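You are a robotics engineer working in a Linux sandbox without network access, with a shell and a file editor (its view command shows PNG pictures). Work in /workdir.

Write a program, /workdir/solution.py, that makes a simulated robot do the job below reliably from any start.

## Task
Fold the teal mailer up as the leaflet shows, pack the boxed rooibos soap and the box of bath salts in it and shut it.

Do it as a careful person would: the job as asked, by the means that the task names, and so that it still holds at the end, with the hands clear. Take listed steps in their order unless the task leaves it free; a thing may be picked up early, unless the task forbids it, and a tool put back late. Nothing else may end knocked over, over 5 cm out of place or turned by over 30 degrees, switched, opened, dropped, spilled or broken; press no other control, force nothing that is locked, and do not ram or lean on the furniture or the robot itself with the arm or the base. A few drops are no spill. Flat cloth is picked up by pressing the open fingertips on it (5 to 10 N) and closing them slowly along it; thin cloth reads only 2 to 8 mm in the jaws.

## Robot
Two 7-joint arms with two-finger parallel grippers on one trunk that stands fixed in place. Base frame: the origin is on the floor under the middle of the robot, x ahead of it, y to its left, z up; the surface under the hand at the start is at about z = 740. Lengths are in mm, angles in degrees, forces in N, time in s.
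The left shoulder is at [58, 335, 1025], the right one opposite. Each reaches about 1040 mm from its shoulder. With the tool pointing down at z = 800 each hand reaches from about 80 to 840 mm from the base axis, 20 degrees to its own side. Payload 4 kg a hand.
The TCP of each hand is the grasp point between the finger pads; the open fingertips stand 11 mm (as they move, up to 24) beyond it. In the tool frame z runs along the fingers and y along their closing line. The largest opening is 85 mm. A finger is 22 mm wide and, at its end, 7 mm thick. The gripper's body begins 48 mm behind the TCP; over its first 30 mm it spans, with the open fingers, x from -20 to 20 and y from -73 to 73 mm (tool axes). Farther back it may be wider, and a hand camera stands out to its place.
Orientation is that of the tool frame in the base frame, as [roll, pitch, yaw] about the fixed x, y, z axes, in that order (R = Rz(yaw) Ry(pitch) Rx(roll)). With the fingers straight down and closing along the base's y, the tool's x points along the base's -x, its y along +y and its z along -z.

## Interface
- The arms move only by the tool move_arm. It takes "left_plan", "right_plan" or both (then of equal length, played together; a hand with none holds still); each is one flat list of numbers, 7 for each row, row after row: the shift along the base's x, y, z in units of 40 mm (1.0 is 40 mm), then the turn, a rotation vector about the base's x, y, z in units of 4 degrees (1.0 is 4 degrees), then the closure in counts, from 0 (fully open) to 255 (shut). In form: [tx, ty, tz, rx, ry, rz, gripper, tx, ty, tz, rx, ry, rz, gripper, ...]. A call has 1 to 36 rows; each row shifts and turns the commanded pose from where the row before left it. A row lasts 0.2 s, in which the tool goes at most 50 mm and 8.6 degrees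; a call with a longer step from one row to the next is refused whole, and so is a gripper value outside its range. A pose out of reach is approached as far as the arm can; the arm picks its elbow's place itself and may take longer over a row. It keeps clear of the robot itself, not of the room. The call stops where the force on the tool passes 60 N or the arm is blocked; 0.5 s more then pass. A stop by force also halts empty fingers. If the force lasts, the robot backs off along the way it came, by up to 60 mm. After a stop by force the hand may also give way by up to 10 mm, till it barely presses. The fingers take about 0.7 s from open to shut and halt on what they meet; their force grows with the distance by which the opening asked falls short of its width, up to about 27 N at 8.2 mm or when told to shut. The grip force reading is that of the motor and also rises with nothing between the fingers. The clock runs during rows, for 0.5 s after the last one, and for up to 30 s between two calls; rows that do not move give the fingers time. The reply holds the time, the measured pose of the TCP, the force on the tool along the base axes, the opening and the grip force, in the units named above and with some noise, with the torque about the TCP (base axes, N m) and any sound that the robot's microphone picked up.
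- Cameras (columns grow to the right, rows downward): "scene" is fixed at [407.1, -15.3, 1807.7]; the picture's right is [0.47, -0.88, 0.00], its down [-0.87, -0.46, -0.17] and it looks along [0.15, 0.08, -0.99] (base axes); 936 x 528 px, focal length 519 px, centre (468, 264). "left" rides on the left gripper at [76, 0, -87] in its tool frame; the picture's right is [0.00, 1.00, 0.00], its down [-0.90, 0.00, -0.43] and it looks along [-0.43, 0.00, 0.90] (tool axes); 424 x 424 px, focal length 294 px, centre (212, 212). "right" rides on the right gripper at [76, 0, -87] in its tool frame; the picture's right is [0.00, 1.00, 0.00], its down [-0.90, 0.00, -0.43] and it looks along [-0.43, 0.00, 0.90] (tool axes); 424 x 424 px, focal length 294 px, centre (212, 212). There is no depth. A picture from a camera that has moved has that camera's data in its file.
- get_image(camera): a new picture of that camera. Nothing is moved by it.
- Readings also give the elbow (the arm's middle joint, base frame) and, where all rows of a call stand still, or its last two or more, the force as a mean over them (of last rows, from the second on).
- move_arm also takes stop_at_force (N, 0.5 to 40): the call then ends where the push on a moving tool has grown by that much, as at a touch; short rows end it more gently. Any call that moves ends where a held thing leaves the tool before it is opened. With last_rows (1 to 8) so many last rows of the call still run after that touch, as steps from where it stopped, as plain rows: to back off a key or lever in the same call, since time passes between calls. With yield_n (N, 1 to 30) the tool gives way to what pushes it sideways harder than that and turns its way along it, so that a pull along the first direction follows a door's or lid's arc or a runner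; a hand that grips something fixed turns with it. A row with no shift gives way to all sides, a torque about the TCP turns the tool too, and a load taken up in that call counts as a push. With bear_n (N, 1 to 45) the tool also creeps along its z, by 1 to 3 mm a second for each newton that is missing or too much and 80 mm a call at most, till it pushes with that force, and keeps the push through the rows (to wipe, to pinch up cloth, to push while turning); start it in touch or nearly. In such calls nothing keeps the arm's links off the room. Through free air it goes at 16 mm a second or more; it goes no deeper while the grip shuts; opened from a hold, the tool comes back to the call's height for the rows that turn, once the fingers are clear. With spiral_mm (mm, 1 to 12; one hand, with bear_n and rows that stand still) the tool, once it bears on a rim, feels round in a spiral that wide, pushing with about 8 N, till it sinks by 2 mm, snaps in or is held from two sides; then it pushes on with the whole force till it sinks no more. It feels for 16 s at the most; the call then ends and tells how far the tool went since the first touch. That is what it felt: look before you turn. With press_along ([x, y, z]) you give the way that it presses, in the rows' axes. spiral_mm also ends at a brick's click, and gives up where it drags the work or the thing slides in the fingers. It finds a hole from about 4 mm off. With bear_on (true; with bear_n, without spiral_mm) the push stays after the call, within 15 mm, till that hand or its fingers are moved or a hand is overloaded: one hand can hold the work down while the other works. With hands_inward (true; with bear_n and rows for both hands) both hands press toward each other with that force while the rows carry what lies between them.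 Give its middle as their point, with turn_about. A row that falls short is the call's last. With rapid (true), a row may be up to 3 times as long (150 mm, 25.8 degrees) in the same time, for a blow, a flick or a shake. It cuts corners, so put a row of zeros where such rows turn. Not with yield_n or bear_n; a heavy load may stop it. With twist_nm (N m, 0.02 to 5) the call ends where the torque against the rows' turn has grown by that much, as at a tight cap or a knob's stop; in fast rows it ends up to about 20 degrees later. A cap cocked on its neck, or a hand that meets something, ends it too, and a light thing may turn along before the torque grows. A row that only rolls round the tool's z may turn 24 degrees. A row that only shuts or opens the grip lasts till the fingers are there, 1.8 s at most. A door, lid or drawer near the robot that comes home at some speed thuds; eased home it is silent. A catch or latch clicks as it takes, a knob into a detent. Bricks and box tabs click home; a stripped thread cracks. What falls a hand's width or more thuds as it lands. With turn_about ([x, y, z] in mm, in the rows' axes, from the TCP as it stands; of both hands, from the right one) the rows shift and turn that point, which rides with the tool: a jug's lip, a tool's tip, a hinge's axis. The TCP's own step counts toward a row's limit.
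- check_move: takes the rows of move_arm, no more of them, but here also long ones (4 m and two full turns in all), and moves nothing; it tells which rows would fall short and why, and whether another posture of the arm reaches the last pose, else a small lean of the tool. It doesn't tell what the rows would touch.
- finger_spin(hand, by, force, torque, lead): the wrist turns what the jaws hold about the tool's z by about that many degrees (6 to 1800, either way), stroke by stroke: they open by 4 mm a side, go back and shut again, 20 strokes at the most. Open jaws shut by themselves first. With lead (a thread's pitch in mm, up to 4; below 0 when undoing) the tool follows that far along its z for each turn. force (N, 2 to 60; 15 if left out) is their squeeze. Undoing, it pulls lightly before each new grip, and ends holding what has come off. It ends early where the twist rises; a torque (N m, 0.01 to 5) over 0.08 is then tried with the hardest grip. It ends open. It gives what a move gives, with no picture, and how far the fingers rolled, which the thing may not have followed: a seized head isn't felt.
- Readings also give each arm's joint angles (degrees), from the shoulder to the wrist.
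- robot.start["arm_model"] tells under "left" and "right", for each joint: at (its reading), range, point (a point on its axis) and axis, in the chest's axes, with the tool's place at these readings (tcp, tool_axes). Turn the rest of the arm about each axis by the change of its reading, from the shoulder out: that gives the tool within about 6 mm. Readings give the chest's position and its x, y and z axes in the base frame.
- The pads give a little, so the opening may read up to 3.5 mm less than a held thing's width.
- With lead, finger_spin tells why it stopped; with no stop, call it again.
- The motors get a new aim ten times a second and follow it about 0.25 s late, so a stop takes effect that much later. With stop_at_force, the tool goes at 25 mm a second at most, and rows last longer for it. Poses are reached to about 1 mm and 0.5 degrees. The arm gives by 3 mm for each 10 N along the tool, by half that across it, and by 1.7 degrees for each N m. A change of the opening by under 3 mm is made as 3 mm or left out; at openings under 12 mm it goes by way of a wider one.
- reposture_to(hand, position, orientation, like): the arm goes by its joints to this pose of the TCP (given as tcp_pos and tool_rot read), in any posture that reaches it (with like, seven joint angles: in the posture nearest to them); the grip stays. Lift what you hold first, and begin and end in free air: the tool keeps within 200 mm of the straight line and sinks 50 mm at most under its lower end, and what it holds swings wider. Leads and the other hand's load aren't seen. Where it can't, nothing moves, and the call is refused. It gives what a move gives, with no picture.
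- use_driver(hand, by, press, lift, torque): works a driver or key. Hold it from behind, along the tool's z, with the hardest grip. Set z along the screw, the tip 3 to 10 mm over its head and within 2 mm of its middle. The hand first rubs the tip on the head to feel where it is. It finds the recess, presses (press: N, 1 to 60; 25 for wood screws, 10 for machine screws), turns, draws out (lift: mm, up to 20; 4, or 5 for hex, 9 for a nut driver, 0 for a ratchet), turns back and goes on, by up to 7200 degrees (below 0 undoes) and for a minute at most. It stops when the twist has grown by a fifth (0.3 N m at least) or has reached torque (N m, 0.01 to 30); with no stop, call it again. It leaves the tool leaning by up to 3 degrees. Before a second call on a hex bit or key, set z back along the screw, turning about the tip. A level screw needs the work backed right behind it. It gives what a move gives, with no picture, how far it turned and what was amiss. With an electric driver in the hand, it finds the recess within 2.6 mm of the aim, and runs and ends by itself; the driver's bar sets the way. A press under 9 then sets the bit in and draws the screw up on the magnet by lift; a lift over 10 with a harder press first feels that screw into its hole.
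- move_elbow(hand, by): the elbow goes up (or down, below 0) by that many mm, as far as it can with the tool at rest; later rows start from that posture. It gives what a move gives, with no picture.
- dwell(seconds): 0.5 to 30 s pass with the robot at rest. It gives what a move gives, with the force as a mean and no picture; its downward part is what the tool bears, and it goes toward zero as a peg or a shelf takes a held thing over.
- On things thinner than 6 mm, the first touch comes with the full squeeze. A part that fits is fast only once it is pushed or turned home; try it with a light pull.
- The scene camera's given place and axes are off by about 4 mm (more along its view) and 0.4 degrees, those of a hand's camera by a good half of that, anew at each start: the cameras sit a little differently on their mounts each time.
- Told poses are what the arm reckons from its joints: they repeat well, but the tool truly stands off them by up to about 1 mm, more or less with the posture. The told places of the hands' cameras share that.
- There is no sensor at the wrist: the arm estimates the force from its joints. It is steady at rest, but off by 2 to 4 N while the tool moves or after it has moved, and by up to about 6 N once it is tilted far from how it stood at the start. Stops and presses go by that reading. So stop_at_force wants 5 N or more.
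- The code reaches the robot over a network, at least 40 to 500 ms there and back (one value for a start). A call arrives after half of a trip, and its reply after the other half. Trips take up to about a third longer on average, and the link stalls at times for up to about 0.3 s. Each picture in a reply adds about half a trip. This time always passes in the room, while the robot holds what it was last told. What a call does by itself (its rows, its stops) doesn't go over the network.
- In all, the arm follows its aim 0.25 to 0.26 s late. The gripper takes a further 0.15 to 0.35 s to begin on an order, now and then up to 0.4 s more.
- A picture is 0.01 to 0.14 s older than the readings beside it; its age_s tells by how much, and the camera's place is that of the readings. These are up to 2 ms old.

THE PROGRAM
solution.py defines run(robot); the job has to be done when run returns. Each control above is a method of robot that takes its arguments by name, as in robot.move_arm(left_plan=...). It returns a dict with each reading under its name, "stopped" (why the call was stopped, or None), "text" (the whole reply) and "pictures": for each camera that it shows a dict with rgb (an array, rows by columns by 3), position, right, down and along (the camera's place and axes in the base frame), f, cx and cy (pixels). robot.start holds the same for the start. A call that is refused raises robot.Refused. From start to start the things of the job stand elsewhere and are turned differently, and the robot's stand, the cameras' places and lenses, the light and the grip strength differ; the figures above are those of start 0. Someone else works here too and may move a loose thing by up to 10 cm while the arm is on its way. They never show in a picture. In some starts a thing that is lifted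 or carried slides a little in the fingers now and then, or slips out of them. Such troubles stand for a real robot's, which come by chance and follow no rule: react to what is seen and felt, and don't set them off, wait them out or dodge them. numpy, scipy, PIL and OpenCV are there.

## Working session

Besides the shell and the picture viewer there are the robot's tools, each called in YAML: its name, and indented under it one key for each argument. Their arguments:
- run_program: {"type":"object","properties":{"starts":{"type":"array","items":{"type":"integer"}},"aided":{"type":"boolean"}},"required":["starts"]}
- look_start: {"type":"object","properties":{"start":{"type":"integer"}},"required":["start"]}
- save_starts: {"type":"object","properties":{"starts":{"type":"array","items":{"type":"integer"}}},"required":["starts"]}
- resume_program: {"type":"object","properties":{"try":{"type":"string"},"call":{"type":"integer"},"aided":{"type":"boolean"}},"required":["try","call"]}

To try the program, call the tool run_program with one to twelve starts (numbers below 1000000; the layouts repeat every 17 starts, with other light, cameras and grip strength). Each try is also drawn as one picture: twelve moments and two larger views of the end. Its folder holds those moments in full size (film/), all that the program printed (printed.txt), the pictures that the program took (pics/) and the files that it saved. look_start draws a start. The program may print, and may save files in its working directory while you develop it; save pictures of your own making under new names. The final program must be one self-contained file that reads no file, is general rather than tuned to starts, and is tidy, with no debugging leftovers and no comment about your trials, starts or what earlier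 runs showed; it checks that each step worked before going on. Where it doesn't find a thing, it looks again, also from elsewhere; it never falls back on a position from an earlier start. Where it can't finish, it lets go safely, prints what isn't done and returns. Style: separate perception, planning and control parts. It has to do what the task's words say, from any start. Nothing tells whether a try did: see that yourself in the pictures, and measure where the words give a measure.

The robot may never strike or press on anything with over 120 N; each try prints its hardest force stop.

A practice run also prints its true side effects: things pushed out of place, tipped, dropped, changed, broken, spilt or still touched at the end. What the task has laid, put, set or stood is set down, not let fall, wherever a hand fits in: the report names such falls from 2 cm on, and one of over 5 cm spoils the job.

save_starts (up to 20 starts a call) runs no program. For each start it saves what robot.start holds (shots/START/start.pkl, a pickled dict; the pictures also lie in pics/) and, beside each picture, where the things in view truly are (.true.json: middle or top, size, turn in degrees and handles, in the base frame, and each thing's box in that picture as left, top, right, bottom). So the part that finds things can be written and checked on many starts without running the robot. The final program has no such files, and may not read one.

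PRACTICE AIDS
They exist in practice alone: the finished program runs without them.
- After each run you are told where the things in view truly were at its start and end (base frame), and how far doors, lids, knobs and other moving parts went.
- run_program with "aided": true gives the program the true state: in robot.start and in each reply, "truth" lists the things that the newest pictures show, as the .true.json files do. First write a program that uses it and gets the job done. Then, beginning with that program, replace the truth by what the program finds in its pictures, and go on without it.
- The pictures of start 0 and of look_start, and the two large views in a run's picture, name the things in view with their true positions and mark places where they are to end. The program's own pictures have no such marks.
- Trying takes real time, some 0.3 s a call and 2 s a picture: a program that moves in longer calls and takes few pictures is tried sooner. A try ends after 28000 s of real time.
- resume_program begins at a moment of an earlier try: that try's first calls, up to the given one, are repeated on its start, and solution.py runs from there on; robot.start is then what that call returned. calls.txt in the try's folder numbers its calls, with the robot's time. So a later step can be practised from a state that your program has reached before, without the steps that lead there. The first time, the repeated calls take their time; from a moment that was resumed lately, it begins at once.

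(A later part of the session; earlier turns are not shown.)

```bash
cd /workdir && cat src/c_plan.py
```

```text
# ---------------------------------------------------------------- planning

GRIP_OFFSET, GRIP_HEIGHT = 6.0, 6.0


def wait(seconds):
    return 'wait', seconds


def go(paths=(), **more):
    """An order to play a path on either hand or both. A path lists poses, waits and speeds (mm/s)."""
    return 'move', dict(paths, **more)


def elbow_up(hand):
    return 'raise_elbow', dict(hand=hand)


def work_place(board, edge, folding):
    """Where the mailer lies clear of the board and the table's edge, and within easy reach."""
    beside = board.origin[1] + abs(BOARD[0] * sin(board.yaw)) / 2 + abs(BOARD[1] * cos(board.yaw)) / 2
    if folding:
        return Frame(np.clip(edge + 125, 465, 500), max(beside + 255, 190), -90)
    return Frame(545, max(beside + 135, 130), -90)


class Planner:
    """Lays out the hands' paths for the mailer where it lies. A step yields its orders one by one, so that each is
    worked out from the arms' posture at that moment."""

    def __init__(self, arms):
        self.arms = arms
        self.frame = SQUARE
        self.leans = {}
        self.held = None

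    def push(self, hand, pose, force):
        return self.arms.pushing(hand, pose, self.frame.rot.apply(force))

    def shift(self, pose, by):
        return pose[0] + self.frame.rot.apply(by), *pose[1:]

    def above(self, spot, attitude, height):
        return self.frame.touch((*spot, 0), attitude, np.zeros(3), height)

    def press(self, hand, spot, attitude):
        """The path that goes down on the floor of the mailer and holds it to the table."""
        self.held = self.above(spot, attitude, 3)
        return [40, self.held, 60, self.brace(hand, 0, 0)]

    def brace(self, hand, x, y):
        """The holding hand's aim when it also takes up a push on the mailer."""
        return self.push(hand, self.held, (x, y, -34))

    def unpress(self, height):
        return [60, self.shift(self.held, UP), 220, self.shift(self.held, (height - 3) * UP)]

    def roll_of(self, hand, rot):
        """The hand's roll in the mailer's axes, within the range that its wrist allows."""
        attitude = self.frame.rot.inv() * rot * tool().inv()
        yaw = attitude.as_euler('XYZ', degrees=True)[2] * -SIDE[hand]
        return ((yaw + 40) % 360 - 40) * -SIDE[hand]

    def rolling(self, hand, start, goal):
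        """The path that rolls the hand on the spot from pose start to the roll of pose goal."""
        by = self.roll_of(hand, goal[1]) - self.roll_of(hand, start[1])
        return [(start[0], start[1] * turn('z', -by * k / 3), start[2]) for k in (1, 2, 3)] if abs(by) > 40 else []

    def toward(self, hand, goal):
        return [*self.rolling(hand, self.arms.aim[hand], goal), goal]

    def unwind(self):
        """All paths count on the elbows being out and the wrists being wound the same way."""
        like = vec(-20, 32, -52, 86, 25, 76, 146)
        for hand, s in SIDE.items():
            if max(abs(like - self.arms.state[hand + '_joint angles'])) > 70:
                yield 'reposture', dict(hand=hand, pose=Frame(500, -240 * s, -90).pose((0, 0, 250), tool(), 85), like=like)

    def stand_aside(self, x, y):
        yield go({hand: [Frame(x, -s * y, -90).pose((0, 0, 240), tool(), 85)] for hand, s in SIDE.items()})

    # The flat blank is slid by a fingertip in each of two opposite inside corners.

    def corner(self, frame, hand, gap, height, force=0):
        (s, t), attitude = self.leans[hand]
        x = s * (149.5 + gap + tip_extent(attitude, vec(1, 0, 0)))
        y = t * (60 + gap + tip_extent(attitude, vec(0, 1, 0)))
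        pose = frame.touch((x, y, 0), attitude, np.zeros(3), height)
        return self.arms.pushing(hand, pose, frame.rot.apply(force * vec(-s, -t * 0.7, -0.7)))

    def hover(self):
        F = self.frame
        for hand, s in SIDE.items():
            out = vec(s, -s if F.yaw > -90 else s)
            home = F.local(SHOULDER[hand])[:2] - out * (165, 70)
            for lean in range(0, 44, 4):
                x, y = out * np.clip(out * lean * home / np.linalg.norm(home), -18, 4)
                self.leans[hand] = out, tool(side=x, fore=-y, yaw=-90 * s)
                if stretch(hand, self.corner(F, hand, 8, 110)) < 712:
                    break
        yield go({h: [self.corner(F, h, 8, 110)] for h in HANDS})

    def drag(self, goal):
        F, corner = self.frame, self.corner
        way = [Frame(*(F.origin + (goal.origin - F.origin) * k)[:2], F.yaw + (goal.yaw - F.yaw) * k) for k in np.linspace(0, 1, 7)]
        yield go({h: [corner(F, h, 8, 15), 40, corner(F, h, 8, -1.5)] for h in HANDS})
        yield go({h: [25, corner(F, h, 0, 0, 3.5), 60] + [corner(f, h, 0, 0, 3.5) for f in way[1:]] for h in HANDS})
        self.frame = goal
        yield go({h: [corner(goal, h, 6, 0), corner(goal, h, 8, 110)] for h in HANDS})

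    # A flat panel is pushed at its edge till it rises at its crease; then a finger gets under it and bends it
    # well past its place, since the card springs back.

    def front_wall(self):
        F, x, spot, holder = self.frame, -30, (-10, 25), tool(side=30, yaw=-270)

        def on_wall(a, force=0, lap=12, back=0):
            attitude = tool(side=-20 * np.clip((a - 30) / 60, 0, 1) * (lap > 5))
            out, normal = vec(0, -cos(a), sin(a)), vec(0, sin(a), cos(a))
            point = vec(x, -59 - back, 1.5) + (62.5 if a < 90 else 48) * out - 1.5 * normal
            height = min(46, point[2] - lap) if a < 90 else point[2]
            return self.push('left', F.touch(point, attitude, (0, 1, 0), height), -force * out + min(4, a / 3) * normal)

        yield go(right=self.toward('right', self.above((60, 25), holder, 90)), left=[self.above((x - 30, -145), tool(), 70)])
        yield elbow_up('right')
        yield go(right=[self.above(spot, holder, 8), *self.press('right', spot, holder)],
                 left=[self.above((x, -140), tool(), 15), 60, self.above((x, -140), tool(), -1.5), wait(0.6), on_wall(0, 0, 1.5, 1)])
        yield go(right=[6, self.brace('right', 0, -9)],
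                 left=[10, on_wall(0, 17, 1.5), wait(0.2), 15, on_wall(3, 17, 1.5), 40, *[on_wall(a, 18, 1) for a in range(6, 43, 6)], wait(0.6)])
        yield go(right=[self.brace('right', 0, -1)],
                 left=[120, on_wall(30, 0, 2, 8), on_wall(14, 0, 13, 10), wait(0.2), 70,
                       *[on_wall(a, max(0, (60 - a) / 10)) for a in range(15, 136, 10)], 30, on_wall(142)])
        yield go(left=[wait(3.6), 100, on_wall(125), self.above((x, -75), tool(side=-20), 80)],
                 right=[wait(4.4), *self.unpress(20), self.above((120, 10), tool(side=20, yaw=-270), 100)])

    def raise_lid(self):
        F, x, spot, holder = self.frame, -30, (-5, -22), tool(side=24, fore=20)
        worker, behind = tool(fore=9, yaw=25), (x, 313)

        def on_tuck(lid, force, lap):
            bend = lid + min(9, lid * 0.4)
            out = vec(0, cos(bend), sin(bend))
            point = vec(x, 122 + 114.6 * cos(lid), 1.5 + 114.6 * sin(lid)) + 56.4 * out
            point -= lap * (out if bend > 99 else vec(0, -sin(9), 1))
            return self.push('left', F.touch(point, worker, (0, -1, 0), max(0, point[2])), (0, -force, min(1, lid / 5) - 1))

        yield go(right=[*self.toward('right', self.above((80, -10), holder, 90)), self.above(spot, holder, 30), self.above(spot, holder, 8)],
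                 left=[*self.toward('left', self.above((-120, -40), tool(side=-10), 110)), self.above((-110, 200), worker, 60),
                       self.above(behind, worker, 15), 50, self.above(behind, worker, -2)])
        yield go(right=[*self.press('right', spot, holder), wait(0.6), 10, self.brace('right', 0, 4)], left=[wait(0.8), 25, on_tuck(0, 10, 2.5)])
        yield go(left=[12, on_tuck(1, 10, 2.5), 30, on_tuck(3, 9, 2.5), 70, *[on_tuck(a, 9 - a / 7, 2.5) for a in range(9, 40, 6)],
                       150, on_tuck(20, -8, 2.5), self.above(behind, worker, 35), self.above(behind, worker, 3)])
        yield go(left=[70, *[on_tuck(a, 6 - a / 10, 18) for a in range(8, 49, 8)],
                       130, *[on_tuck(a, 0, min(32, a - 38)) for a in range(58, 100, 10)], wait(1.2)])

    def back_wall(self):
        F, x = self.frame, -30

        def on_wall(a, r, force=0, lift=0):
            attitude = tool(side=-12, fore=-15 - 15 * np.clip((a - 50) / 60, 0, 1), yaw=180)
            out, normal = vec(0, cos(a), sin(a)), vec(0, -sin(a), cos(a))
            point = vec(x, 59, 1.5) + r * out - 1.5 * normal
            height = max(-1, point[2] - (1 if force else 7)) + lift
            return self.push('left', F.touch(point, attitude, (0, -1, 0), height), -force * out + min(3, a / 3) * normal)

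        rolled = self.arms.aim['left'][0], F.rot * tool(fore=9, yaw=180), 0
        down = [F.touch((x, y, 0), tool(side=-8, fore=fore, yaw=180), (0, -1, 0), z)
                for y, z, fore in ((105, 105, -2), (98, 72, -12), (100, 48, -17), (108, 26, -17), (123, 14, -15))]
        yield go(left=[rolled, 120, *down, 60, on_wall(0, 67, lift=5), 20, on_wall(0, 67, lift=-1)])
        yield go(left=[30, on_wall(0, 64.5, 14, -1), 12, on_wall(3, 64.5, 14), 40, *[on_wall(a, 64.5, 14) for a in range(7, 43, 7)],
                       100, on_wall(30, 74), on_wall(15, 76), on_wall(3, 74)],
                 right=[10, self.brace('right', 0, 8), wait(2), 40, self.brace('right', 0, 3)])
        yield go(left=[70, on_wall(12, 60), on_wall(28, 53), *[on_wall(a, 48) for a in range(45, 91, 15)]])
        yield go(left=[70, *[on_wall(a, 48) for a in range(105, 136, 15)], 30, on_wall(145, 48)])
        yield go(left=[wait(4), 100, on_wall(120, 48), on_wall(95, 48), self.above((x - 10, 125), tool(side=-20, fore=-20, yaw=180), 30),
                       220, self.above((-185, 125), tool(side=-40, fore=-5, yaw=195), 25)])

    def hands_up(self):
        """Leave the back wall's step so that it can be begun anew."""
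        yield go(right=self.unpress(90), left=[self.above((-210, 40), tool(side=-15, yaw=195), 120)])

    def ear(self, hand, end):
        F, s = self.frame, SIDE[hand]
        t, wall = (1, 72) if end == 'back' else (-1, 78)
        attitude, along, inward = tool(side=50 * s, yaw=-205 * s), vec(0, t * cos(wall), sin(wall)), vec(0, -t * sin(wall), cos(wall))

        def on_ear(a, gap=0):
            out, normal = vec(s * cos(a), 0, 0) + inward * sin(a), vec(-s * sin(a), 0, 0) + inward * cos(a)
            return F.touch(vec(95 * s, 59 * t, 1.5) + 38 * out - (1.5 + gap) * normal + (15 + 4 * sin(a)) * along, attitude, normal)

        yield go({hand: [self.above((185 * s, 90 * t), attitude, 15), on_ear(0, 14), 80, *map(on_ear, range(0, 141, 20)), 40, on_ear(152)]})
        yield go({hand: [wait(3.2), 120, *map(on_ear, (125, 100, 75)), 220, self.above((185 * s, 25 * t), attitude, 15)]})

    def swap(self):
        """The left hand takes over the holding; the right one goes out to its own side."""
        spot, attitude = (-30, -4), tool(side=-18, yaw=270)
        p, rot = self.arms.measured('right')
        out, ready = self.frame.pose((190, -10, 100), self.frame.rot.inv() * rot), self.above((190, -10), tool(side=25, yaw=-190), 95)
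        yield go(right=[60, (p + UP, rot, 0), 220, (p + 95 * UP, rot, 0), out, *self.rolling('right', out, ready), ready],
                 left=[wait(1), self.above((-185, -10), tool(side=-25, yaw=230), 95), self.above(spot, attitude, 90)])
        yield elbow_up('left')
        yield go(left=[self.above(spot, attitude, 8), *self.press('left', spot, attitude)])

    # A side is creased at its far end, pinched there and stood up, then rolled over the ears till its tabs click home.

    def crease_side(self, hand):
        F, s, holder = self.frame, SIDE[hand], OTHER[hand]

        def on_end(a, push=0, r=61.5, lift=0):
            lean = -a / 4
            out, normal = vec(s * cos(a), 0, sin(a)), vec(-s * sin(a), 0, cos(a))
            point = vec(168 * s, -3, 1.5 + min(1.5, a / 15)) + r * out - 1.5 * normal
            tip = point + 11 * vec(s * cos(lean), 0, -sin(lean)) - 2 * vec(s * sin(lean), 0, cos(lean))
            tip[2] = max(tip[2], -0.7) + lift
            return self.push(hand, F.pose(tip, tool(side=s * lean, yaw=-270 * s)), -push * out + min(1.5, a / 3) * normal)

        yield go({hand: [on_end(0, r=72, lift=60), on_end(0, r=72, lift=8), 20, on_end(0, r=72, lift=-1.5)]})
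        yield go({hand: [25, on_end(0, 13, lift=-1.5), wait(0.2), 12, on_end(3, 13), 45, *[on_end(a, 13) for a in range(9, 59, 7)], wait(0.6)],
                  holder: [wait(0.2), 15, self.brace(holder, 6 * s, 0)]})
        yield go({hand: [100, on_end(45, r=68), on_end(25, r=90)], holder: [15, self.brace(holder, -2 * s, 0)]})

    def pinched(self, hand, outer, total, opening=0, pull=0, back=0):
        """The hand on the inner wall, with the outer wall raised by outer and the inner one by total."""
        s = SIDE[hand]
        point = vec(98.2, 1.5) + 70 * vec(cos(outer), sin(outer)) + (40 + back) * vec(cos(total), sin(total))
        pose = self.frame.pose((s * point[0], -28, point[1]), tool(side=s * (90 - total), yaw=-180 * s), opening)
        return self.push(hand, pose, pull * vec(s * cos(outer), 0, sin(outer)))

    def pinch_side(self, hand):
        s, start = SIDE[hand], self.pinched(hand, 0, 50, 50)
        yield go({hand: [self.frame.pose((262 * s, -28, 45), tool(side=20 * s, yaw=-180 * s), 50), self.shift(start, (32 * s, 0, -7)),
                         70, self.shift(start, (2 * s, 0, -7)), *[self.pinched(hand, 0, 50, w) for w in (30, 14, 0)], wait(0.6)]})

    def unpinch_side(self, hand):
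        s, start = SIDE[hand], self.pinched(hand, 0, 50, 50)
        yield go({hand: [start, wait(0.6), self.shift(start, (40 * s, 0, 10)), self.frame.pose((262 * s, -28, 70), tool(yaw=-200 * s))]})

    def raise_side(self, hand):
        def pinched(*args, **more):
            return self.pinched(hand, *args, **more)

        yield go({hand: [70, *[pinched(0, a, pull=7) for a in (55, 70, 85, 100)], wait(1)]})
        yield go({hand: [70, *[pinched(a, 105, pull=2) for a in range(12, 85, 12)], wait(1.6)]})
        yield go({hand: [100, pinched(65, 100), pinched(50, 95), pinched(50, 95, 50), wait(0.4), 220, pinched(45, 85, 50, back=45)]})

    def clamp_ears(self):
        """The left hand leaves the floor and draws the front and back walls upright by their ears."""
        attitude = tool(yaw=270)

        def astride(a, force=0, lift=0):
            y, z = 59 + 51 * cos(a) - 42 * sin(a), 1.5 + 51 * sin(a) + 42 * cos(a)
            return self.push('left', self.frame.pose((-99, 0, z + lift), attitude, 2 * (y - 7)), -force * UP)

        p, rot = self.arms.measured('left')
        yield go(left=[60, (p + UP, rot, 0), 220, self.above((-30, -10), attitude, 90), astride(66, lift=25), 60, astride(66, lift=4), wait(0.4)])
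        yield go(left=[20, astride(68, 3), astride(74, 4), wait(0.2), astride(80, 5), wait(0.2), astride(86, 6), wait(0.2), astride(92, 12), wait(0.4)])

    def on_side(self, hand, x, z, lean=0, opening=0, press=0, y=25):
        """The hand astride its side wall, with its outer fingertip's inner edge x from the mailer's middle."""
        s = SIDE[hand]
        attitude = tool(side=s * lean, fore=40, yaw=-180 * s)
        across = attitude.apply((0, 1, 0))
        tip = vec(s * x, y, z) - across * np.sign(across[0]) * s * opening / 2
        return self.push(hand, self.frame.pose(tip, attitude, opening), -press * UP)

    def along_side(self, hand, *items):
        return go({hand: [self.on_side(hand, *item) if isinstance(item, list) else item for item in items]})

    def roll_side(self, hand):
        yield self.along_side(hand, [235, 105, 25, 85], [240, 48, 45, 85], 90, [165, 50, 45, 85], [135, 49, 45, 80])
        yield self.along_side(hand, 70, [115, 50, 45, 68], [101, 52, 40, 55], [100, 53, 25, 47])
        yield self.along_side(hand, 40, [100, 53, 12, 42], [100, 50, 0, 38], [100, 43, 0, 32], [100, 40, 0, 25], [100, 38, 0, 18],
                              [101, 28, 0, 16], [98, 28, 0, 6], wait(0.8))
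        if hand == 'right':
            yield go(left=[60, self.shift(self.arms.aim['left'], 25 * UP)])

    def press_side(self, hand):
        yield self.along_side(hand, 25, [98, 16, 0, 6, 44], wait(0.6))

    def ease_side(self, hand):
        """Free a wall top that has caught on the front or back wall, and squeeze the side anew."""
        yield self.along_side(hand, 60, [98, 18, 0, 6, 10], [101, 18, 0, 30, 10], wait(0.6), 25, [101, 16, 0, 30, 44], wait(0.6),
                              60, [101, 22, 0, 30], [98, 22, 0, 6], wait(0.8))

    def leave_side(self, hand):
        yield self.along_side(hand, 80, [98, 19, 0, 6], [102, 21, 0, 14], [107, 30, 0, 25])

    def slide(self, goal):
        """The left hand leaves the ears, and the right one slides the mailer to goal by its finished wall."""
        F, up = self.frame, tool(yaw=270)
        yield go(right=[self.on_side('right', 107, 32, 0, 25), self.on_side('right', 95, 32), wait(0.8)],
                 left=[F.pose((-99, -5, 80), up, 16), F.pose((-140, -20, 100), up)])
        self.frame = goal
        yield go(right=[80, self.on_side('right', 95, 32), wait(0.2), self.on_side('right', 107, 32, 0, 25), wait(0.4),
                        150, self.on_side('right', 107, 95, 0, 25, y=-20)], left=[goal.pose((-280, -3, 130), up, 85)])

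    def hold_right(self):
        spot, attitude = (30, -12), tool(side=18, yaw=-270)
        yield go(right=[self.above((60, -20), tool(side=18, fore=10, yaw=-240), 100), self.above(spot, attitude, 90)])
        yield elbow_up('right')
        yield go(right=[self.above(spot, attitude, 8), *self.press('right', spot, attitude)])

    def clear_hands(self):
        F = self.frame
        yield go(left=[self.on_side('left', 107, 90, 0, 25, y=-15), F.pose((-280, -20, 220), tool(side=-25, fore=20, yaw=180))],
                 right=[*self.unpress(95), F.pose((200, -20, 130), tool(side=10, yaw=-200))])
        yield 'reposture', dict(hand='left', pose=F.pose((-300, 20, 200), tool(side=-50, yaw=270)), like=(-45, 65, -55, 70, -20, 80, -70))

    # The cartons are taken across their width and laid side by side, across the mailer.

    def look_down(self, spot):
        yield go(right=self.toward('right', Frame(*spot[:2], -90).pose((0, 0, 200), tool(), 85)))

    def at_carton(self, carton, height, opening):
        """The right hand over a carton, rolled so that its camera keeps off the mailer's lid."""
        def cost(roll):
            camera = self.frame.local(carton.origin + (SQUARE.rot * tool(yaw=roll)).apply((90, 0, 0)))
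            return abs(roll) + 300 * (camera[0] < 165 and -10 < camera[1] < 140)

        attitude = tool(yaw=min(np.arange(carton.yaw % 180 - 360, 20, 180), key=lambda roll: cost(roll) + 999 * (roll < -290)))
        spot = carton.origin + (SQUARE.rot * attitude).apply((GRIP_OFFSET, 0, 0))
        return Frame(*spot[:2], -90).pose((0, 0, height), attitude, opening)

    def over_carton(self, carton):
        yield go(right=self.toward('right', self.at_carton(carton, 115, 85)))

    def feel_down(self, carton, width):
        """Go down beside the carton till the fingertips meet what it lies on."""
        yield go(right=[self.at_carton(carton, 50, width + 22), 100, self.at_carton(carton, 33, width + 22)])
        yield go(right=[15, self.at_carton(carton, -4, width + 22)], stop_at_force=7)

    def grasp(self, carton, foot, width):
        yield go(right=[60, self.at_carton(carton, foot + GRIP_HEIGHT, width + 22), self.at_carton(carton, foot + GRIP_HEIGHT, width - 4), wait(0.6)])

    def bring(self):
        """Carry the carton, low, to the mailer's side."""
        p, rot, grip = self.arms.aim['right']
        lifted, beside = (vec(*p[:2], TABLE + 46 + tip_reach(grip)), rot, grip), self.frame.pose((205, -30, 46), tool(), grip)
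        half = (lifted[0] + beside[0]) / 2, rot * turn('z', self.roll_of('right', rot) / 2), grip
        yield go(right=[100, lifted, 180, half, beside], carrying=True)

    def inside(self, x, y, z, opening):
        return self.frame.pose((x, y - GRIP_OFFSET, z), tool(side=-4 * np.sign(x)), opening)

    def over_mailer(self, x, y):
        grip = self.arms.aim['right'][2]
        yield go(right=[180, self.frame.pose((190, -25, 90), tool(), grip), self.inside(x, y - 11, 90, grip), self.inside(x, y, 84, grip)], carrying=True)

    def lower(self, x, y):
        grip = self.arms.aim['right'][2]
        yield go(right=[self.inside(x, y, 84, grip), 15, self.inside(x, y, 4, grip)], stop_at_force=6, carrying=True)

    def back_out(self, x, y, opening):
        z = self.frame.local(self.arms.tip('right'))[2] + 1.5
        yield go(right=[self.inside(x, y, z, opening), wait(0.6), 100, self.inside(x, y, z + 20, opening), 220, self.inside(x, y, 100, opening)])

    def leave_mailer(self):
        yield go(right=[self.frame.pose((200, -25, 110), tool(), 85)])

    # One hand holds the upright lid by its tuck flap while the other folds a wing; then the lid is drawn shut.

    def on_lid(self, lid, u, x=0, front=0):
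        return vec(x, 60, 64.5) + u * vec(0, cos(lid), sin(lid)) + front * vec(0, -sin(lid), cos(lid))

    def at_tuck(self, hand, bend, opening=0, x=47, press=0):
        s = SIDE[hand]
        tip = self.on_lid(86, 114.6 + 26 * cos(bend), s * x, 26 * sin(bend))
        return self.push(hand, self.frame.pose(tip, tool(side=85 * s, fore=bend - 4, yaw=-270 * s), opening), -press * UP)

    def at_wing(self, hand, a, out=0):
        s = SIDE[hand]
        x, front = 87.3 + 38 * cos(a) + 1.5 * sin(a) + out, 38 * sin(a) - 1.5 * cos(a) - 6.5 * (a < 90)
        opening = max(20, front + np.interp(a, (100, 150), (22, 1.5))) if a < 150 else front + 1.5
        return self.frame.pose(self.on_lid(86, 72, s * x, front - opening / 2), tool(side=80 * s, fore=-4, yaw=-270 * s), opening)

    def turn_to_tuck(self):
        ready, out = self.at_tuck('right', 0, 60, 150), self.frame.pose((190, -30, 150), tool(side=20), 60)
        yield go(right=[out, *self.rolling('right', out, ready), ready], left=[self.at_wing('left', -35, 70)])

    def pinch_tuck(self, hand, bend, opening):
        yield go({hand: [self.at_tuck(hand, bend, opening, 160), 120, *[self.at_tuck(hand, bend, w) for w in (opening, opening / 2, 0)], wait(0.6)]})

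    def unpinch_tuck(self, hand, bend, x):
        return [self.at_tuck(hand, bend), self.at_tuck(hand, bend, 25), wait(0.4), self.at_tuck(hand, bend, 25, x)]

    def leave_tuck(self, hand, bend):
        yield go({hand: self.unpinch_tuck(hand, bend, 160)})

    def bend_tuck(self):
        yield go(right=[*[self.at_tuck('right', b, press=8) for b in range(0, 97, 8)], wait(0.6)])
        yield go(right=[self.at_tuck('right', b, press=8) for b in range(90, 49, -8)])

    def pass_tuck(self):
        yield go(left=[self.at_tuck('left', 50, press=8)], right=self.unpinch_tuck('right', 50, 180))

    def wing(self, hand):
        def at(*angles):
            return [self.at_wing(hand, a) for a in angles]

        yield go({hand: [self.at_wing(hand, -35, 70), self.at_wing(hand, -35, 8), 70, *at(*range(0, 91, 15))]})
        yield go({hand: [60, *at(105, 120, 130, 140, 150, 160), wait(1.2)]})
        yield go({hand: [wait(2.4), 80, *at(145, 130, 115, 100, 85), 220, self.at_wing(hand, 85, 85)]})

    def behind(self, y, out=0):
        return self.frame.touch((55 + out, y, 45 + out / 2), tool(side=50, fore=-18, yaw=-180), (0, -1, 0))

    def on_top(self, lid, fore, lift=0):
        return self.frame.pose(self.on_lid(lid, 92, 40, -1.5 - lift) - 35 * vec(0, cos(fore), sin(fore)), tool(fore=fore, yaw=90), 70)

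    def shut_lid(self):
        F = self.frame

        def on_corner(lid, bend, r=30, slack=0):
            upper = self.on_lid(lid, 86, 40, -1.5)
            lower = self.on_lid(lid, 114.6 + r * cos(bend) + 1.5 * sin(bend), 40, r * sin(bend) - 1.5 * cos(bend))
            fore = max(np.degrees(np.arctan2(upper[2] - lower[2], upper[1] - lower[1])), -3)
            across = vec(0, cos(fore), sin(fore))
            lower = lower + 6.5 * across * (lid + bend < 175)
            opening = (upper - lower) @ across + slack
            return F.pose(lower + across * opening / 2, tool(fore=fore, yaw=90), opening)

        first, up = on_corner(86, 50, 46, 15), F.pose((-130, 20, 260), tool(side=-45, yaw=270), 25)
        yield go(right=[self.behind(85, 130), self.behind(78), 40, self.behind(59.5)], left=[wait(2), *self.unpinch_tuck('left', 50, 130)])
        yield go(left=[up, *self.rolling('left', up, first), self.shift(first, 45 * UP), 100, self.shift(first, 10 * UP)])
        yield go(left=[50, *[on_corner(*p) for p in ((88, 51, 46, 12), (98, 54, 46, 8), (110, 58, 46, 4), (120, 64, 46, 2), (126, 72, 45),
                                                     (131, 82, 44), (135, 94, 41), (139, 106, 37), (142, 115, 34), (146, 120, 31))], wait(0.6)])
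        yield go(left=[50, on_corner(153, 120), on_corner(162, 116, 28)])
        yield go(left=[60, self.on_top(162, 30), self.on_top(170, 20), 30, self.on_top(181.5, 12), wait(1)])
        yield go(left=[60, self.on_top(180, 12, 10), 220, self.on_top(180, 12, 110)], right=[wait(1), self.behind(80), self.behind(85, 130)])
```

```bash
cd /workdir && cat src/d_ctl.py
```

```text
# ---------------------------------------------------------------- control

class Trouble(Exception):
    """A step did not work."""


class Slipped(Exception):
    """The carton has left the fingers."""


def attempts(complaint, count=3):
    yield from range(count)
    raise Trouble(complaint)


class Arms:
    """Carries out the planner's orders and keeps track of what the arms were told."""

    JOINT_GIVE = np.array([0.72, 0.72, 1.0, 1.0, 2.7, 2.7, 2.7]) * 1e-6

    def __init__(self, robot):
        self.robot = robot
        self.state = robot.start
        self.model = robot.start['arm_model']
        self.aim = {hand: (*self.measured(hand), min(self.opening(hand), 85.0)) for hand in HANDS}
        self.clicks = 0
        self.unsure = set()

    def measured(self, hand):
        return np.array(self.state[hand + '_tcp_pos']), Rot.from_euler('xyz', self.state[hand + '_tool_rot'], degrees=True)

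    def opening(self, hand):
        return self.state[hand + '_opening']

    def tip(self, hand):
        p, rot = self.measured(hand)
        return p + rot.apply(tip_reach(self.opening(hand)) * UP)

    def holds(self, hand):
        return self.opening(hand) > self.aim[hand][2] + 1.3

    def give(self, hand):
        """The fingertip's compliance (mm/N, base axes) in the present posture."""
        model = self.model[hand]
        rot, shift, points, axes = Rot.identity(), np.zeros(3), [], []
        for q, at, point, axis in zip(self.state[hand + '_joint angles'], model['at'], model['point'], model['axis']):
            point, axis = np.array(point), np.array(axis) / np.linalg.norm(axis)
            points.append(rot.apply(point) + shift)
            axes.append(rot.apply(axis))
            step = Rot.from_rotvec(axis * np.radians(q - at))
            shift, rot = shift + rot.apply(point - step.apply(point)), rot * step
        along = self.measured(hand)[1].apply(UP)
        lever = np.cross(axes, rot.apply(model['tcp']) + shift + 24 * along - np.array(points))
        return (lever.T * self.JOINT_GIVE) @ lever + 0.12 * np.eye(3) + 0.24 * np.outer(along, along)

    def pushing(self, hand, pose, force):
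        """The aim that makes the fingertip stand at pose while it pushes with a force (base axes)."""
        return pose[0] + self.give(hand) @ force, *pose[1:]

    def play(self, step):
        for action, arguments in step:
            getattr(self, action)(**arguments)

    def rows(self, hand, path):
        last, speed, rows = self.aim[hand], 220.0, []
        for item in path:
            if np.isscalar(item):
                speed = item
            elif isinstance(item[0], str):
                rows += [last] * round(item[1] / 0.2)
            else:
                step, spin = item[0] - last[0], (item[1] * last[1].inv()).as_rotvec()
                roll = np.linalg.norm(step) < 1e-6 and np.linalg.norm(np.cross(spin, last[1].apply(UP))) < 1e-6
                need = max(np.linalg.norm(step) / (speed * 0.2), np.degrees(np.linalg.norm(spin)) / (23 if roll else 8.4))
                n = max(1, int(np.ceil(need - 1e-3)))
                rows += [(last[0] + step * k / n, Rot.from_rotvec(spin * k / n) * last[1], item[2]) for k in range(1, n + 1)]
                last = item
        return rows

    def move(self, left=None, right=None, carrying=False, **options):
        rows = {hand: self.rows(hand, path) for hand, path in zip(HANDS, (left, right)) if path}
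        count = max(map(len, rows.values()))
        for first in range(0, count, 36):
            plans = {hand + '_plan': [] for hand in rows}
            for hand, poses in rows.items():
                for k in range(first, min(first + 36, count)):
                    (p, rot, opening), (was, was_rot, _) = poses[min(k, len(poses) - 1)], self.aim[hand]
                    row = *(p - was) / 40, *np.degrees((rot * was_rot.inv()).as_rotvec()) / 4, round(np.clip(255 - 3 * opening, 0, 255))
                    plans[hand + '_plan'] += map(float, row)
                    self.aim[hand] = p, rot, opening
            self.state = self.robot.move_arm(**plans, **options)
            text, why = self.state['text'], self.state['stopped']
            self.clicks += text.count('click')
            short = re.findall(r'(left|right) hand out of reach.*', text)
            if why or short:
                self.settle(HANDS if why else short)
            if max(map(float, re.findall(r'short by ([\d.]+) mm', text)), default=0) > 12:
                raise Trouble('a hand cannot reach its place')
            if why and 'left the tool' in why:
                if carrying:
                    raise Slipped
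                done = first + int(re.search(r'stopped in row (\d+)', text).group(1))
                return self.move(**{hand: rows[hand][min(done, len(rows[hand])) - 1:] for hand in rows}, **options)
            if why and 'as was asked' in why:
                return
            if why:
                raise Trouble(why)

    def settle(self, hands):
        """After a stop, the arms aim at about where they are."""
        self.unsure.update(hands)
        for hand in hands:
            self.aim[hand] = *self.measured(hand), self.aim[hand][2]

    def anchor(self):
        """With the hands in free air, make sure again of what they aim at."""
        for hand in sorted(self.unsure):
            self.reposture(hand, self.aim[hand], self.state[hand + '_joint angles'])

    def reposture(self, hand, pose, like):
        self.state = self.robot.reposture_to(hand=hand, position=[float(x) for x in pose[0]], like=[float(q) for q in like],
                                             orientation=[float(a) for a in pose[1].as_euler('xyz', degrees=True)])
        self.aim[hand] = *pose[:2], self.aim[hand][2]
        self.unsure.discard(hand)

    def raise_elbow(self, hand):
        """Long rolls of the hand swing its elbow toward the other arm; this puts it back."""
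        try:
            self.state = self.robot.move_elbow(hand=hand, by=300)
        except self.robot.Refused:
            pass

    def let_go(self):
        """Set down a carton that is still held, open the fingers and lift both hands clear."""
        self.settle(HANDS)

        def lifted(hand, by, wider=0):
            return self.measured(hand)[0] + by * UP, self.aim[hand][1], min(85, self.opening(hand) + wider)

        steps = [lambda: self.move(right=[(*lifted('right', -120)[:2], self.aim['right'][2])], stop_at_force=6)] \
            if self.holds('right') and self.opening('right') > 35 else []
        steps.append(lambda: self.move(**{hand: [lifted(hand, 1, 16), wait(0.8)] for hand in HANDS}))
        steps += [lambda hand=hand: self.move(**{hand: [lifted(hand, 130)]}, stop_at_force=15) for hand in HANDS]
        for step in steps:
            try:
                step()
            except (Trouble, self.robot.Refused):
                pass


class Job:
    """Does the steps in their order, and looks or feels whether each one has worked."""

    def __init__(self, robot):
        self.robot = robot
        self.arms = Arms(robot)
        self.eyes = Eyes(robot)
        self.plan = Planner(self.arms)
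        self.play = self.arms.play
        self.folds = {}
        self.board = self.edge = None

    def stages(self):
        return [('lay the blank straight', self.place_blank), ('fold the front wall', self.front_wall), ('fold the back wall', self.back_wall),
                ('fold the ears', self.ears), ('fold the right side', self.right_side), ('fold the left side', self.left_side),
                ('pack the soap', lambda: self.pack('soap', -30)), ('pack the bath salts', lambda: self.pack('salts', 32)),
                ('fold the wings and the tuck flap', self.lid_flaps), ('shut the lid', self.shut)]

    def look(self, *cameras):
        return self.eyes.look(self.arms.state, cameras or CAMERAS)

    def locate(self, views, spread=(3, 3, 1)):
        """Bring the mailer's frame up to date, searching for it where it has moved."""
        frame, share = fit_mailer(views, self.plan.frame, self.folds, spread, self.eyes.doubt)
        if share < 0.6:
            other, better = fit_mailer(views, find_mailer(views[0], frame, self.folds), self.folds, (10, 10, 4), self.eyes.doubt)
            if better > share + 0.15:
                frame, share = other, better
        if share > 0.4:
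            self.plan.frame = frame

    def stands(self, folds, *cameras):
        """Look whether these folds have kept about these angles. Returns those that have not."""
        views = self.look('scene', *cameras)
        self.folds.update(folds)
        low = {name: fold_seen(views, self.plan.frame, self.folds, name, 0.65 * angle) for name, angle in folds.items()}
        low = {name: angle for name, angle in low.items() if angle is not None}
        self.folds.update(low)
        self.locate(views)
        return low

    def survey(self):
        views = self.eyes.views(self.robot.start['pictures'], self.arms.state)
        self.play(self.plan.unwind())
        for aside in None, (420, 330), (520, 170):
            if aside:
                self.play(self.plan.stand_aside(*aside))
                views = self.look()
            blank, self.board, self.edge = find_blank(views), find_board(views), table_edge(views)
            if blank and self.board:
                self.plan.frame = fit_mailer(views, blank, {}, (20, 20, 6), 1)[0]
                return
        raise Trouble('the blank or the board is not in sight')

    def blank_seen(self):
        views = self.look()
        blank = find_blank(views)
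        return views, fit_mailer(views, blank or self.plan.frame, {}, (20, 20, 6), 1)[0]

    def place_blank(self):
        self.survey()
        for _ in attempts('the blank does not come to lie straight', 5):
            self.play(self.plan.hover())
            expected, self.plan.frame = self.plan.frame, self.blank_seen()[1]
            if not self.plan.frame.near(expected, 25, 8):
                continue
            goal = work_place(self.board, self.edge, True)
            self.play(self.plan.drag(goal))
            views, self.plan.frame = self.blank_seen()
            if self.plan.frame.near(goal, 8, 2):
                self.plan.frame = self.eyes.calibrate(views, goal)
                return

    def front_wall(self):
        for _ in attempts('the front wall does not stay up'):
            self.play(self.plan.front_wall())
            if not self.stands({'front': 76}, 'left'):
                return

    def back_wall(self):
        for _ in attempts('the back wall does not stay up'):
            self.play(self.plan.raise_lid())
            self.play(self.plan.back_wall())
            if not self.stands({'back': 72}, 'left'):
                return
            self.play(self.plan.hands_up())

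    def ears(self):
        self.folds.update(front=73, back=67, lid=0)
        for hand in HANDS:
            if hand == 'right':
                self.play(self.plan.swap())
            todo = [f'{hand} back ear', f'{hand} front ear']
            for _ in attempts('an ear does not stay folded'):
                for ear in todo:
                    self.play(self.plan.ear(hand, ear.split()[1]))
                todo = list(self.stands(dict.fromkeys(todo, 84), hand))
                if not todo:
                    break

    def raise_side(self, hand):
        for _ in attempts(f'the {hand} side does not come up', 4):
            self.play(self.plan.crease_side(hand))
            self.play(self.plan.pinch_side(hand))
            if self.arms.holds(hand):
                self.play(self.plan.raise_side(hand))
                self.folds[hand + ' inner'] = 39
                if not self.stands({hand + ' outer': 42}, hand):
                    return
            self.play(self.plan.unpinch_side(hand))

    def lock_side(self, hand):
        clicks = self.arms.clicks
        self.play(self.plan.roll_side(hand))
        for _ in attempts(f'the {hand} side does not click home', 5):
            self.play(self.plan.press_side(hand))
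            if self.arms.clicks > clicks:
                break
            self.play(self.plan.ease_side(hand))
        self.play(self.plan.leave_side(hand))
        self.folds.update({'front': 90, 'back': 90, 'lid': -5, **{f'{hand} {part}': 90 for part in ('outer', 'top', 'inner', 'front ear', 'back ear')}})

    def right_side(self):
        self.raise_side('right')
        self.play(self.plan.clamp_ears())
        self.lock_side('right')

    def left_side(self):
        self.play(self.plan.slide(work_place(self.board, self.edge, False)))
        self.arms.anchor()
        self.locate(self.look(), (8, 8, 3))
        self.play(self.plan.hold_right())
        self.raise_side('left')
        self.lock_side('left')
        self.play(self.plan.clear_hands())
        self.arms.anchor()

    def find(self, name):
        """Find a carton and hover over it."""
        middle = self.board.origin
        places = middle, (middle + self.plan.frame.origin) / 2, middle + (110, -60, 0), middle + (-90, -60, 0)
        apart = np.abs(self.plan.frame.local(np.dstack([GRID, GRID[..., 0]]).reshape(-1, 3))[:, :2] / (100, 61)).max(1) > 1
        allowed = (np.linalg.norm(GRID - middle[:2], axis=2) < 380) & (GRID[..., 0] > self.edge) & apart.reshape(GRID.shape[:2])
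        for place in places:
            self.play(self.plan.look_down(place))
            carton = find_carton(self.look('right'), name, allowed)
            for _ in range(3):
                if not carton:
                    break
                self.play(self.plan.over_carton(carton))
                views = self.look('right')
                expected, carton = carton, find_carton(views, name, allowed)
                if carton and carton.near(expected, 20, 15):
                    return max((fit_carton(views, name, carton, foot) for foot in (BOARD[2], 0)), key=lambda fit: fit[1])[0]
        raise Trouble(f'the {name} carton is not in sight')

    def pick(self, name):
        width = CARTONS[name][1][1]
        for _ in attempts(f'the {name} carton cannot be grasped', 4):
            carton = self.find(name)
            self.play(self.plan.feel_down(carton, width))
            foot = self.arms.tip('right')[2] - TABLE + 1.5
            if foot < BOARD[2] + 6:
                self.play(self.plan.grasp(carton, foot, width))
                if self.arms.holds('right') and self.arms.opening('right') < width + 4:
                    return
                self.play([go(right=[self.plan.at_carton(carton, foot + GRIP_HEIGHT, width + 22), wait(0.6)])])
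            self.play([go(right=[self.plan.at_carton(carton, 60, width + 22)])])

    def slid(self, name):
        """How far the held carton has slid toward the mailer's back."""
        if not self.arms.holds('right'):
            raise Slipped
        rot = self.arms.measured('right')[1] * turn('y', 180)
        x, share = fit_held(self.look('right')[0], name, self.arms.tip('right') + rot.apply((GRIP_OFFSET, 0, -GRIP_HEIGHT)), rot)
        return x[0] if share > 0.4 else 0.0

    def put(self, name, x):
        self.play(self.plan.bring())
        self.locate(self.look())
        y = 2.5
        for _ in attempts(f'the {name} carton does not go into the mailer'):
            self.play(self.plan.over_mailer(x, y))
            y = 2.5 - self.slid(name)
            self.play(self.plan.lower(x, y))
            if self.arms.tip('right')[2] - TABLE < 20:
                break
            self.play(self.plan.back_out(x, y, self.arms.aim['right'][2]))
        self.play(self.plan.back_out(x, y, CARTONS[name][1][1] + 4))
        self.play(self.plan.leave_mailer())

    def pack(self, name, x):
        for _ in attempts(f'the {name} carton keeps slipping', 4):
            self.pick(name)
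            try:
                return self.put(name, x)
            except Slipped:
                self.play([go(right=[(self.arms.aim['right'][0] + 80 * UP, *self.arms.aim['right'][1:])])])

    def pinch_tuck(self, hand, bend, opening):
        for _ in attempts('the tuck flap cannot be pinched'):
            self.play(self.plan.pinch_tuck(hand, bend, opening))
            if self.arms.holds(hand):
                return
            self.play(self.plan.leave_tuck(hand, bend))
            self.locate(self.look())

    def wing(self, hand):
        for _ in attempts(f'the {hand} wing does not stay folded'):
            self.play(self.plan.wing(hand))
            if not self.stands({hand + ' wing': 92}, hand):
                return

    def lid_flaps(self):
        self.arms.anchor()
        self.locate(self.look())
        self.play(self.plan.turn_to_tuck())
        self.pinch_tuck('right', 0, 60)
        self.play(self.plan.bend_tuck())
        self.folds['tuck'] = 50
        self.wing('left')
        self.pinch_tuck('left', 50, 26)
        self.play(self.plan.pass_tuck())
        self.wing('right')

    def shut(self):
        self.play(self.plan.shut_lid())
        self.folds.update(tuck=91, lid=89)
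        views = self.look()
        self.locate(views, (6, 6, 2))
        if fold_seen(views, self.plan.frame, self.folds, 'lid', 84) is not None:
            raise Trouble('the lid does not stay shut')


def run(robot):
    job = Job(robot)
    stages = job.stages()
    try:
        while stages:
            stages[0][1]()
            stages.pop(0)
    except (Trouble, robot.Refused) as why:
        job.arms.let_go()
        print(f'Stopped: {why}. Not done: {", ".join(name for name, _ in stages)}.')
    else:
        print('The mailer is folded, packed and shut.')
```

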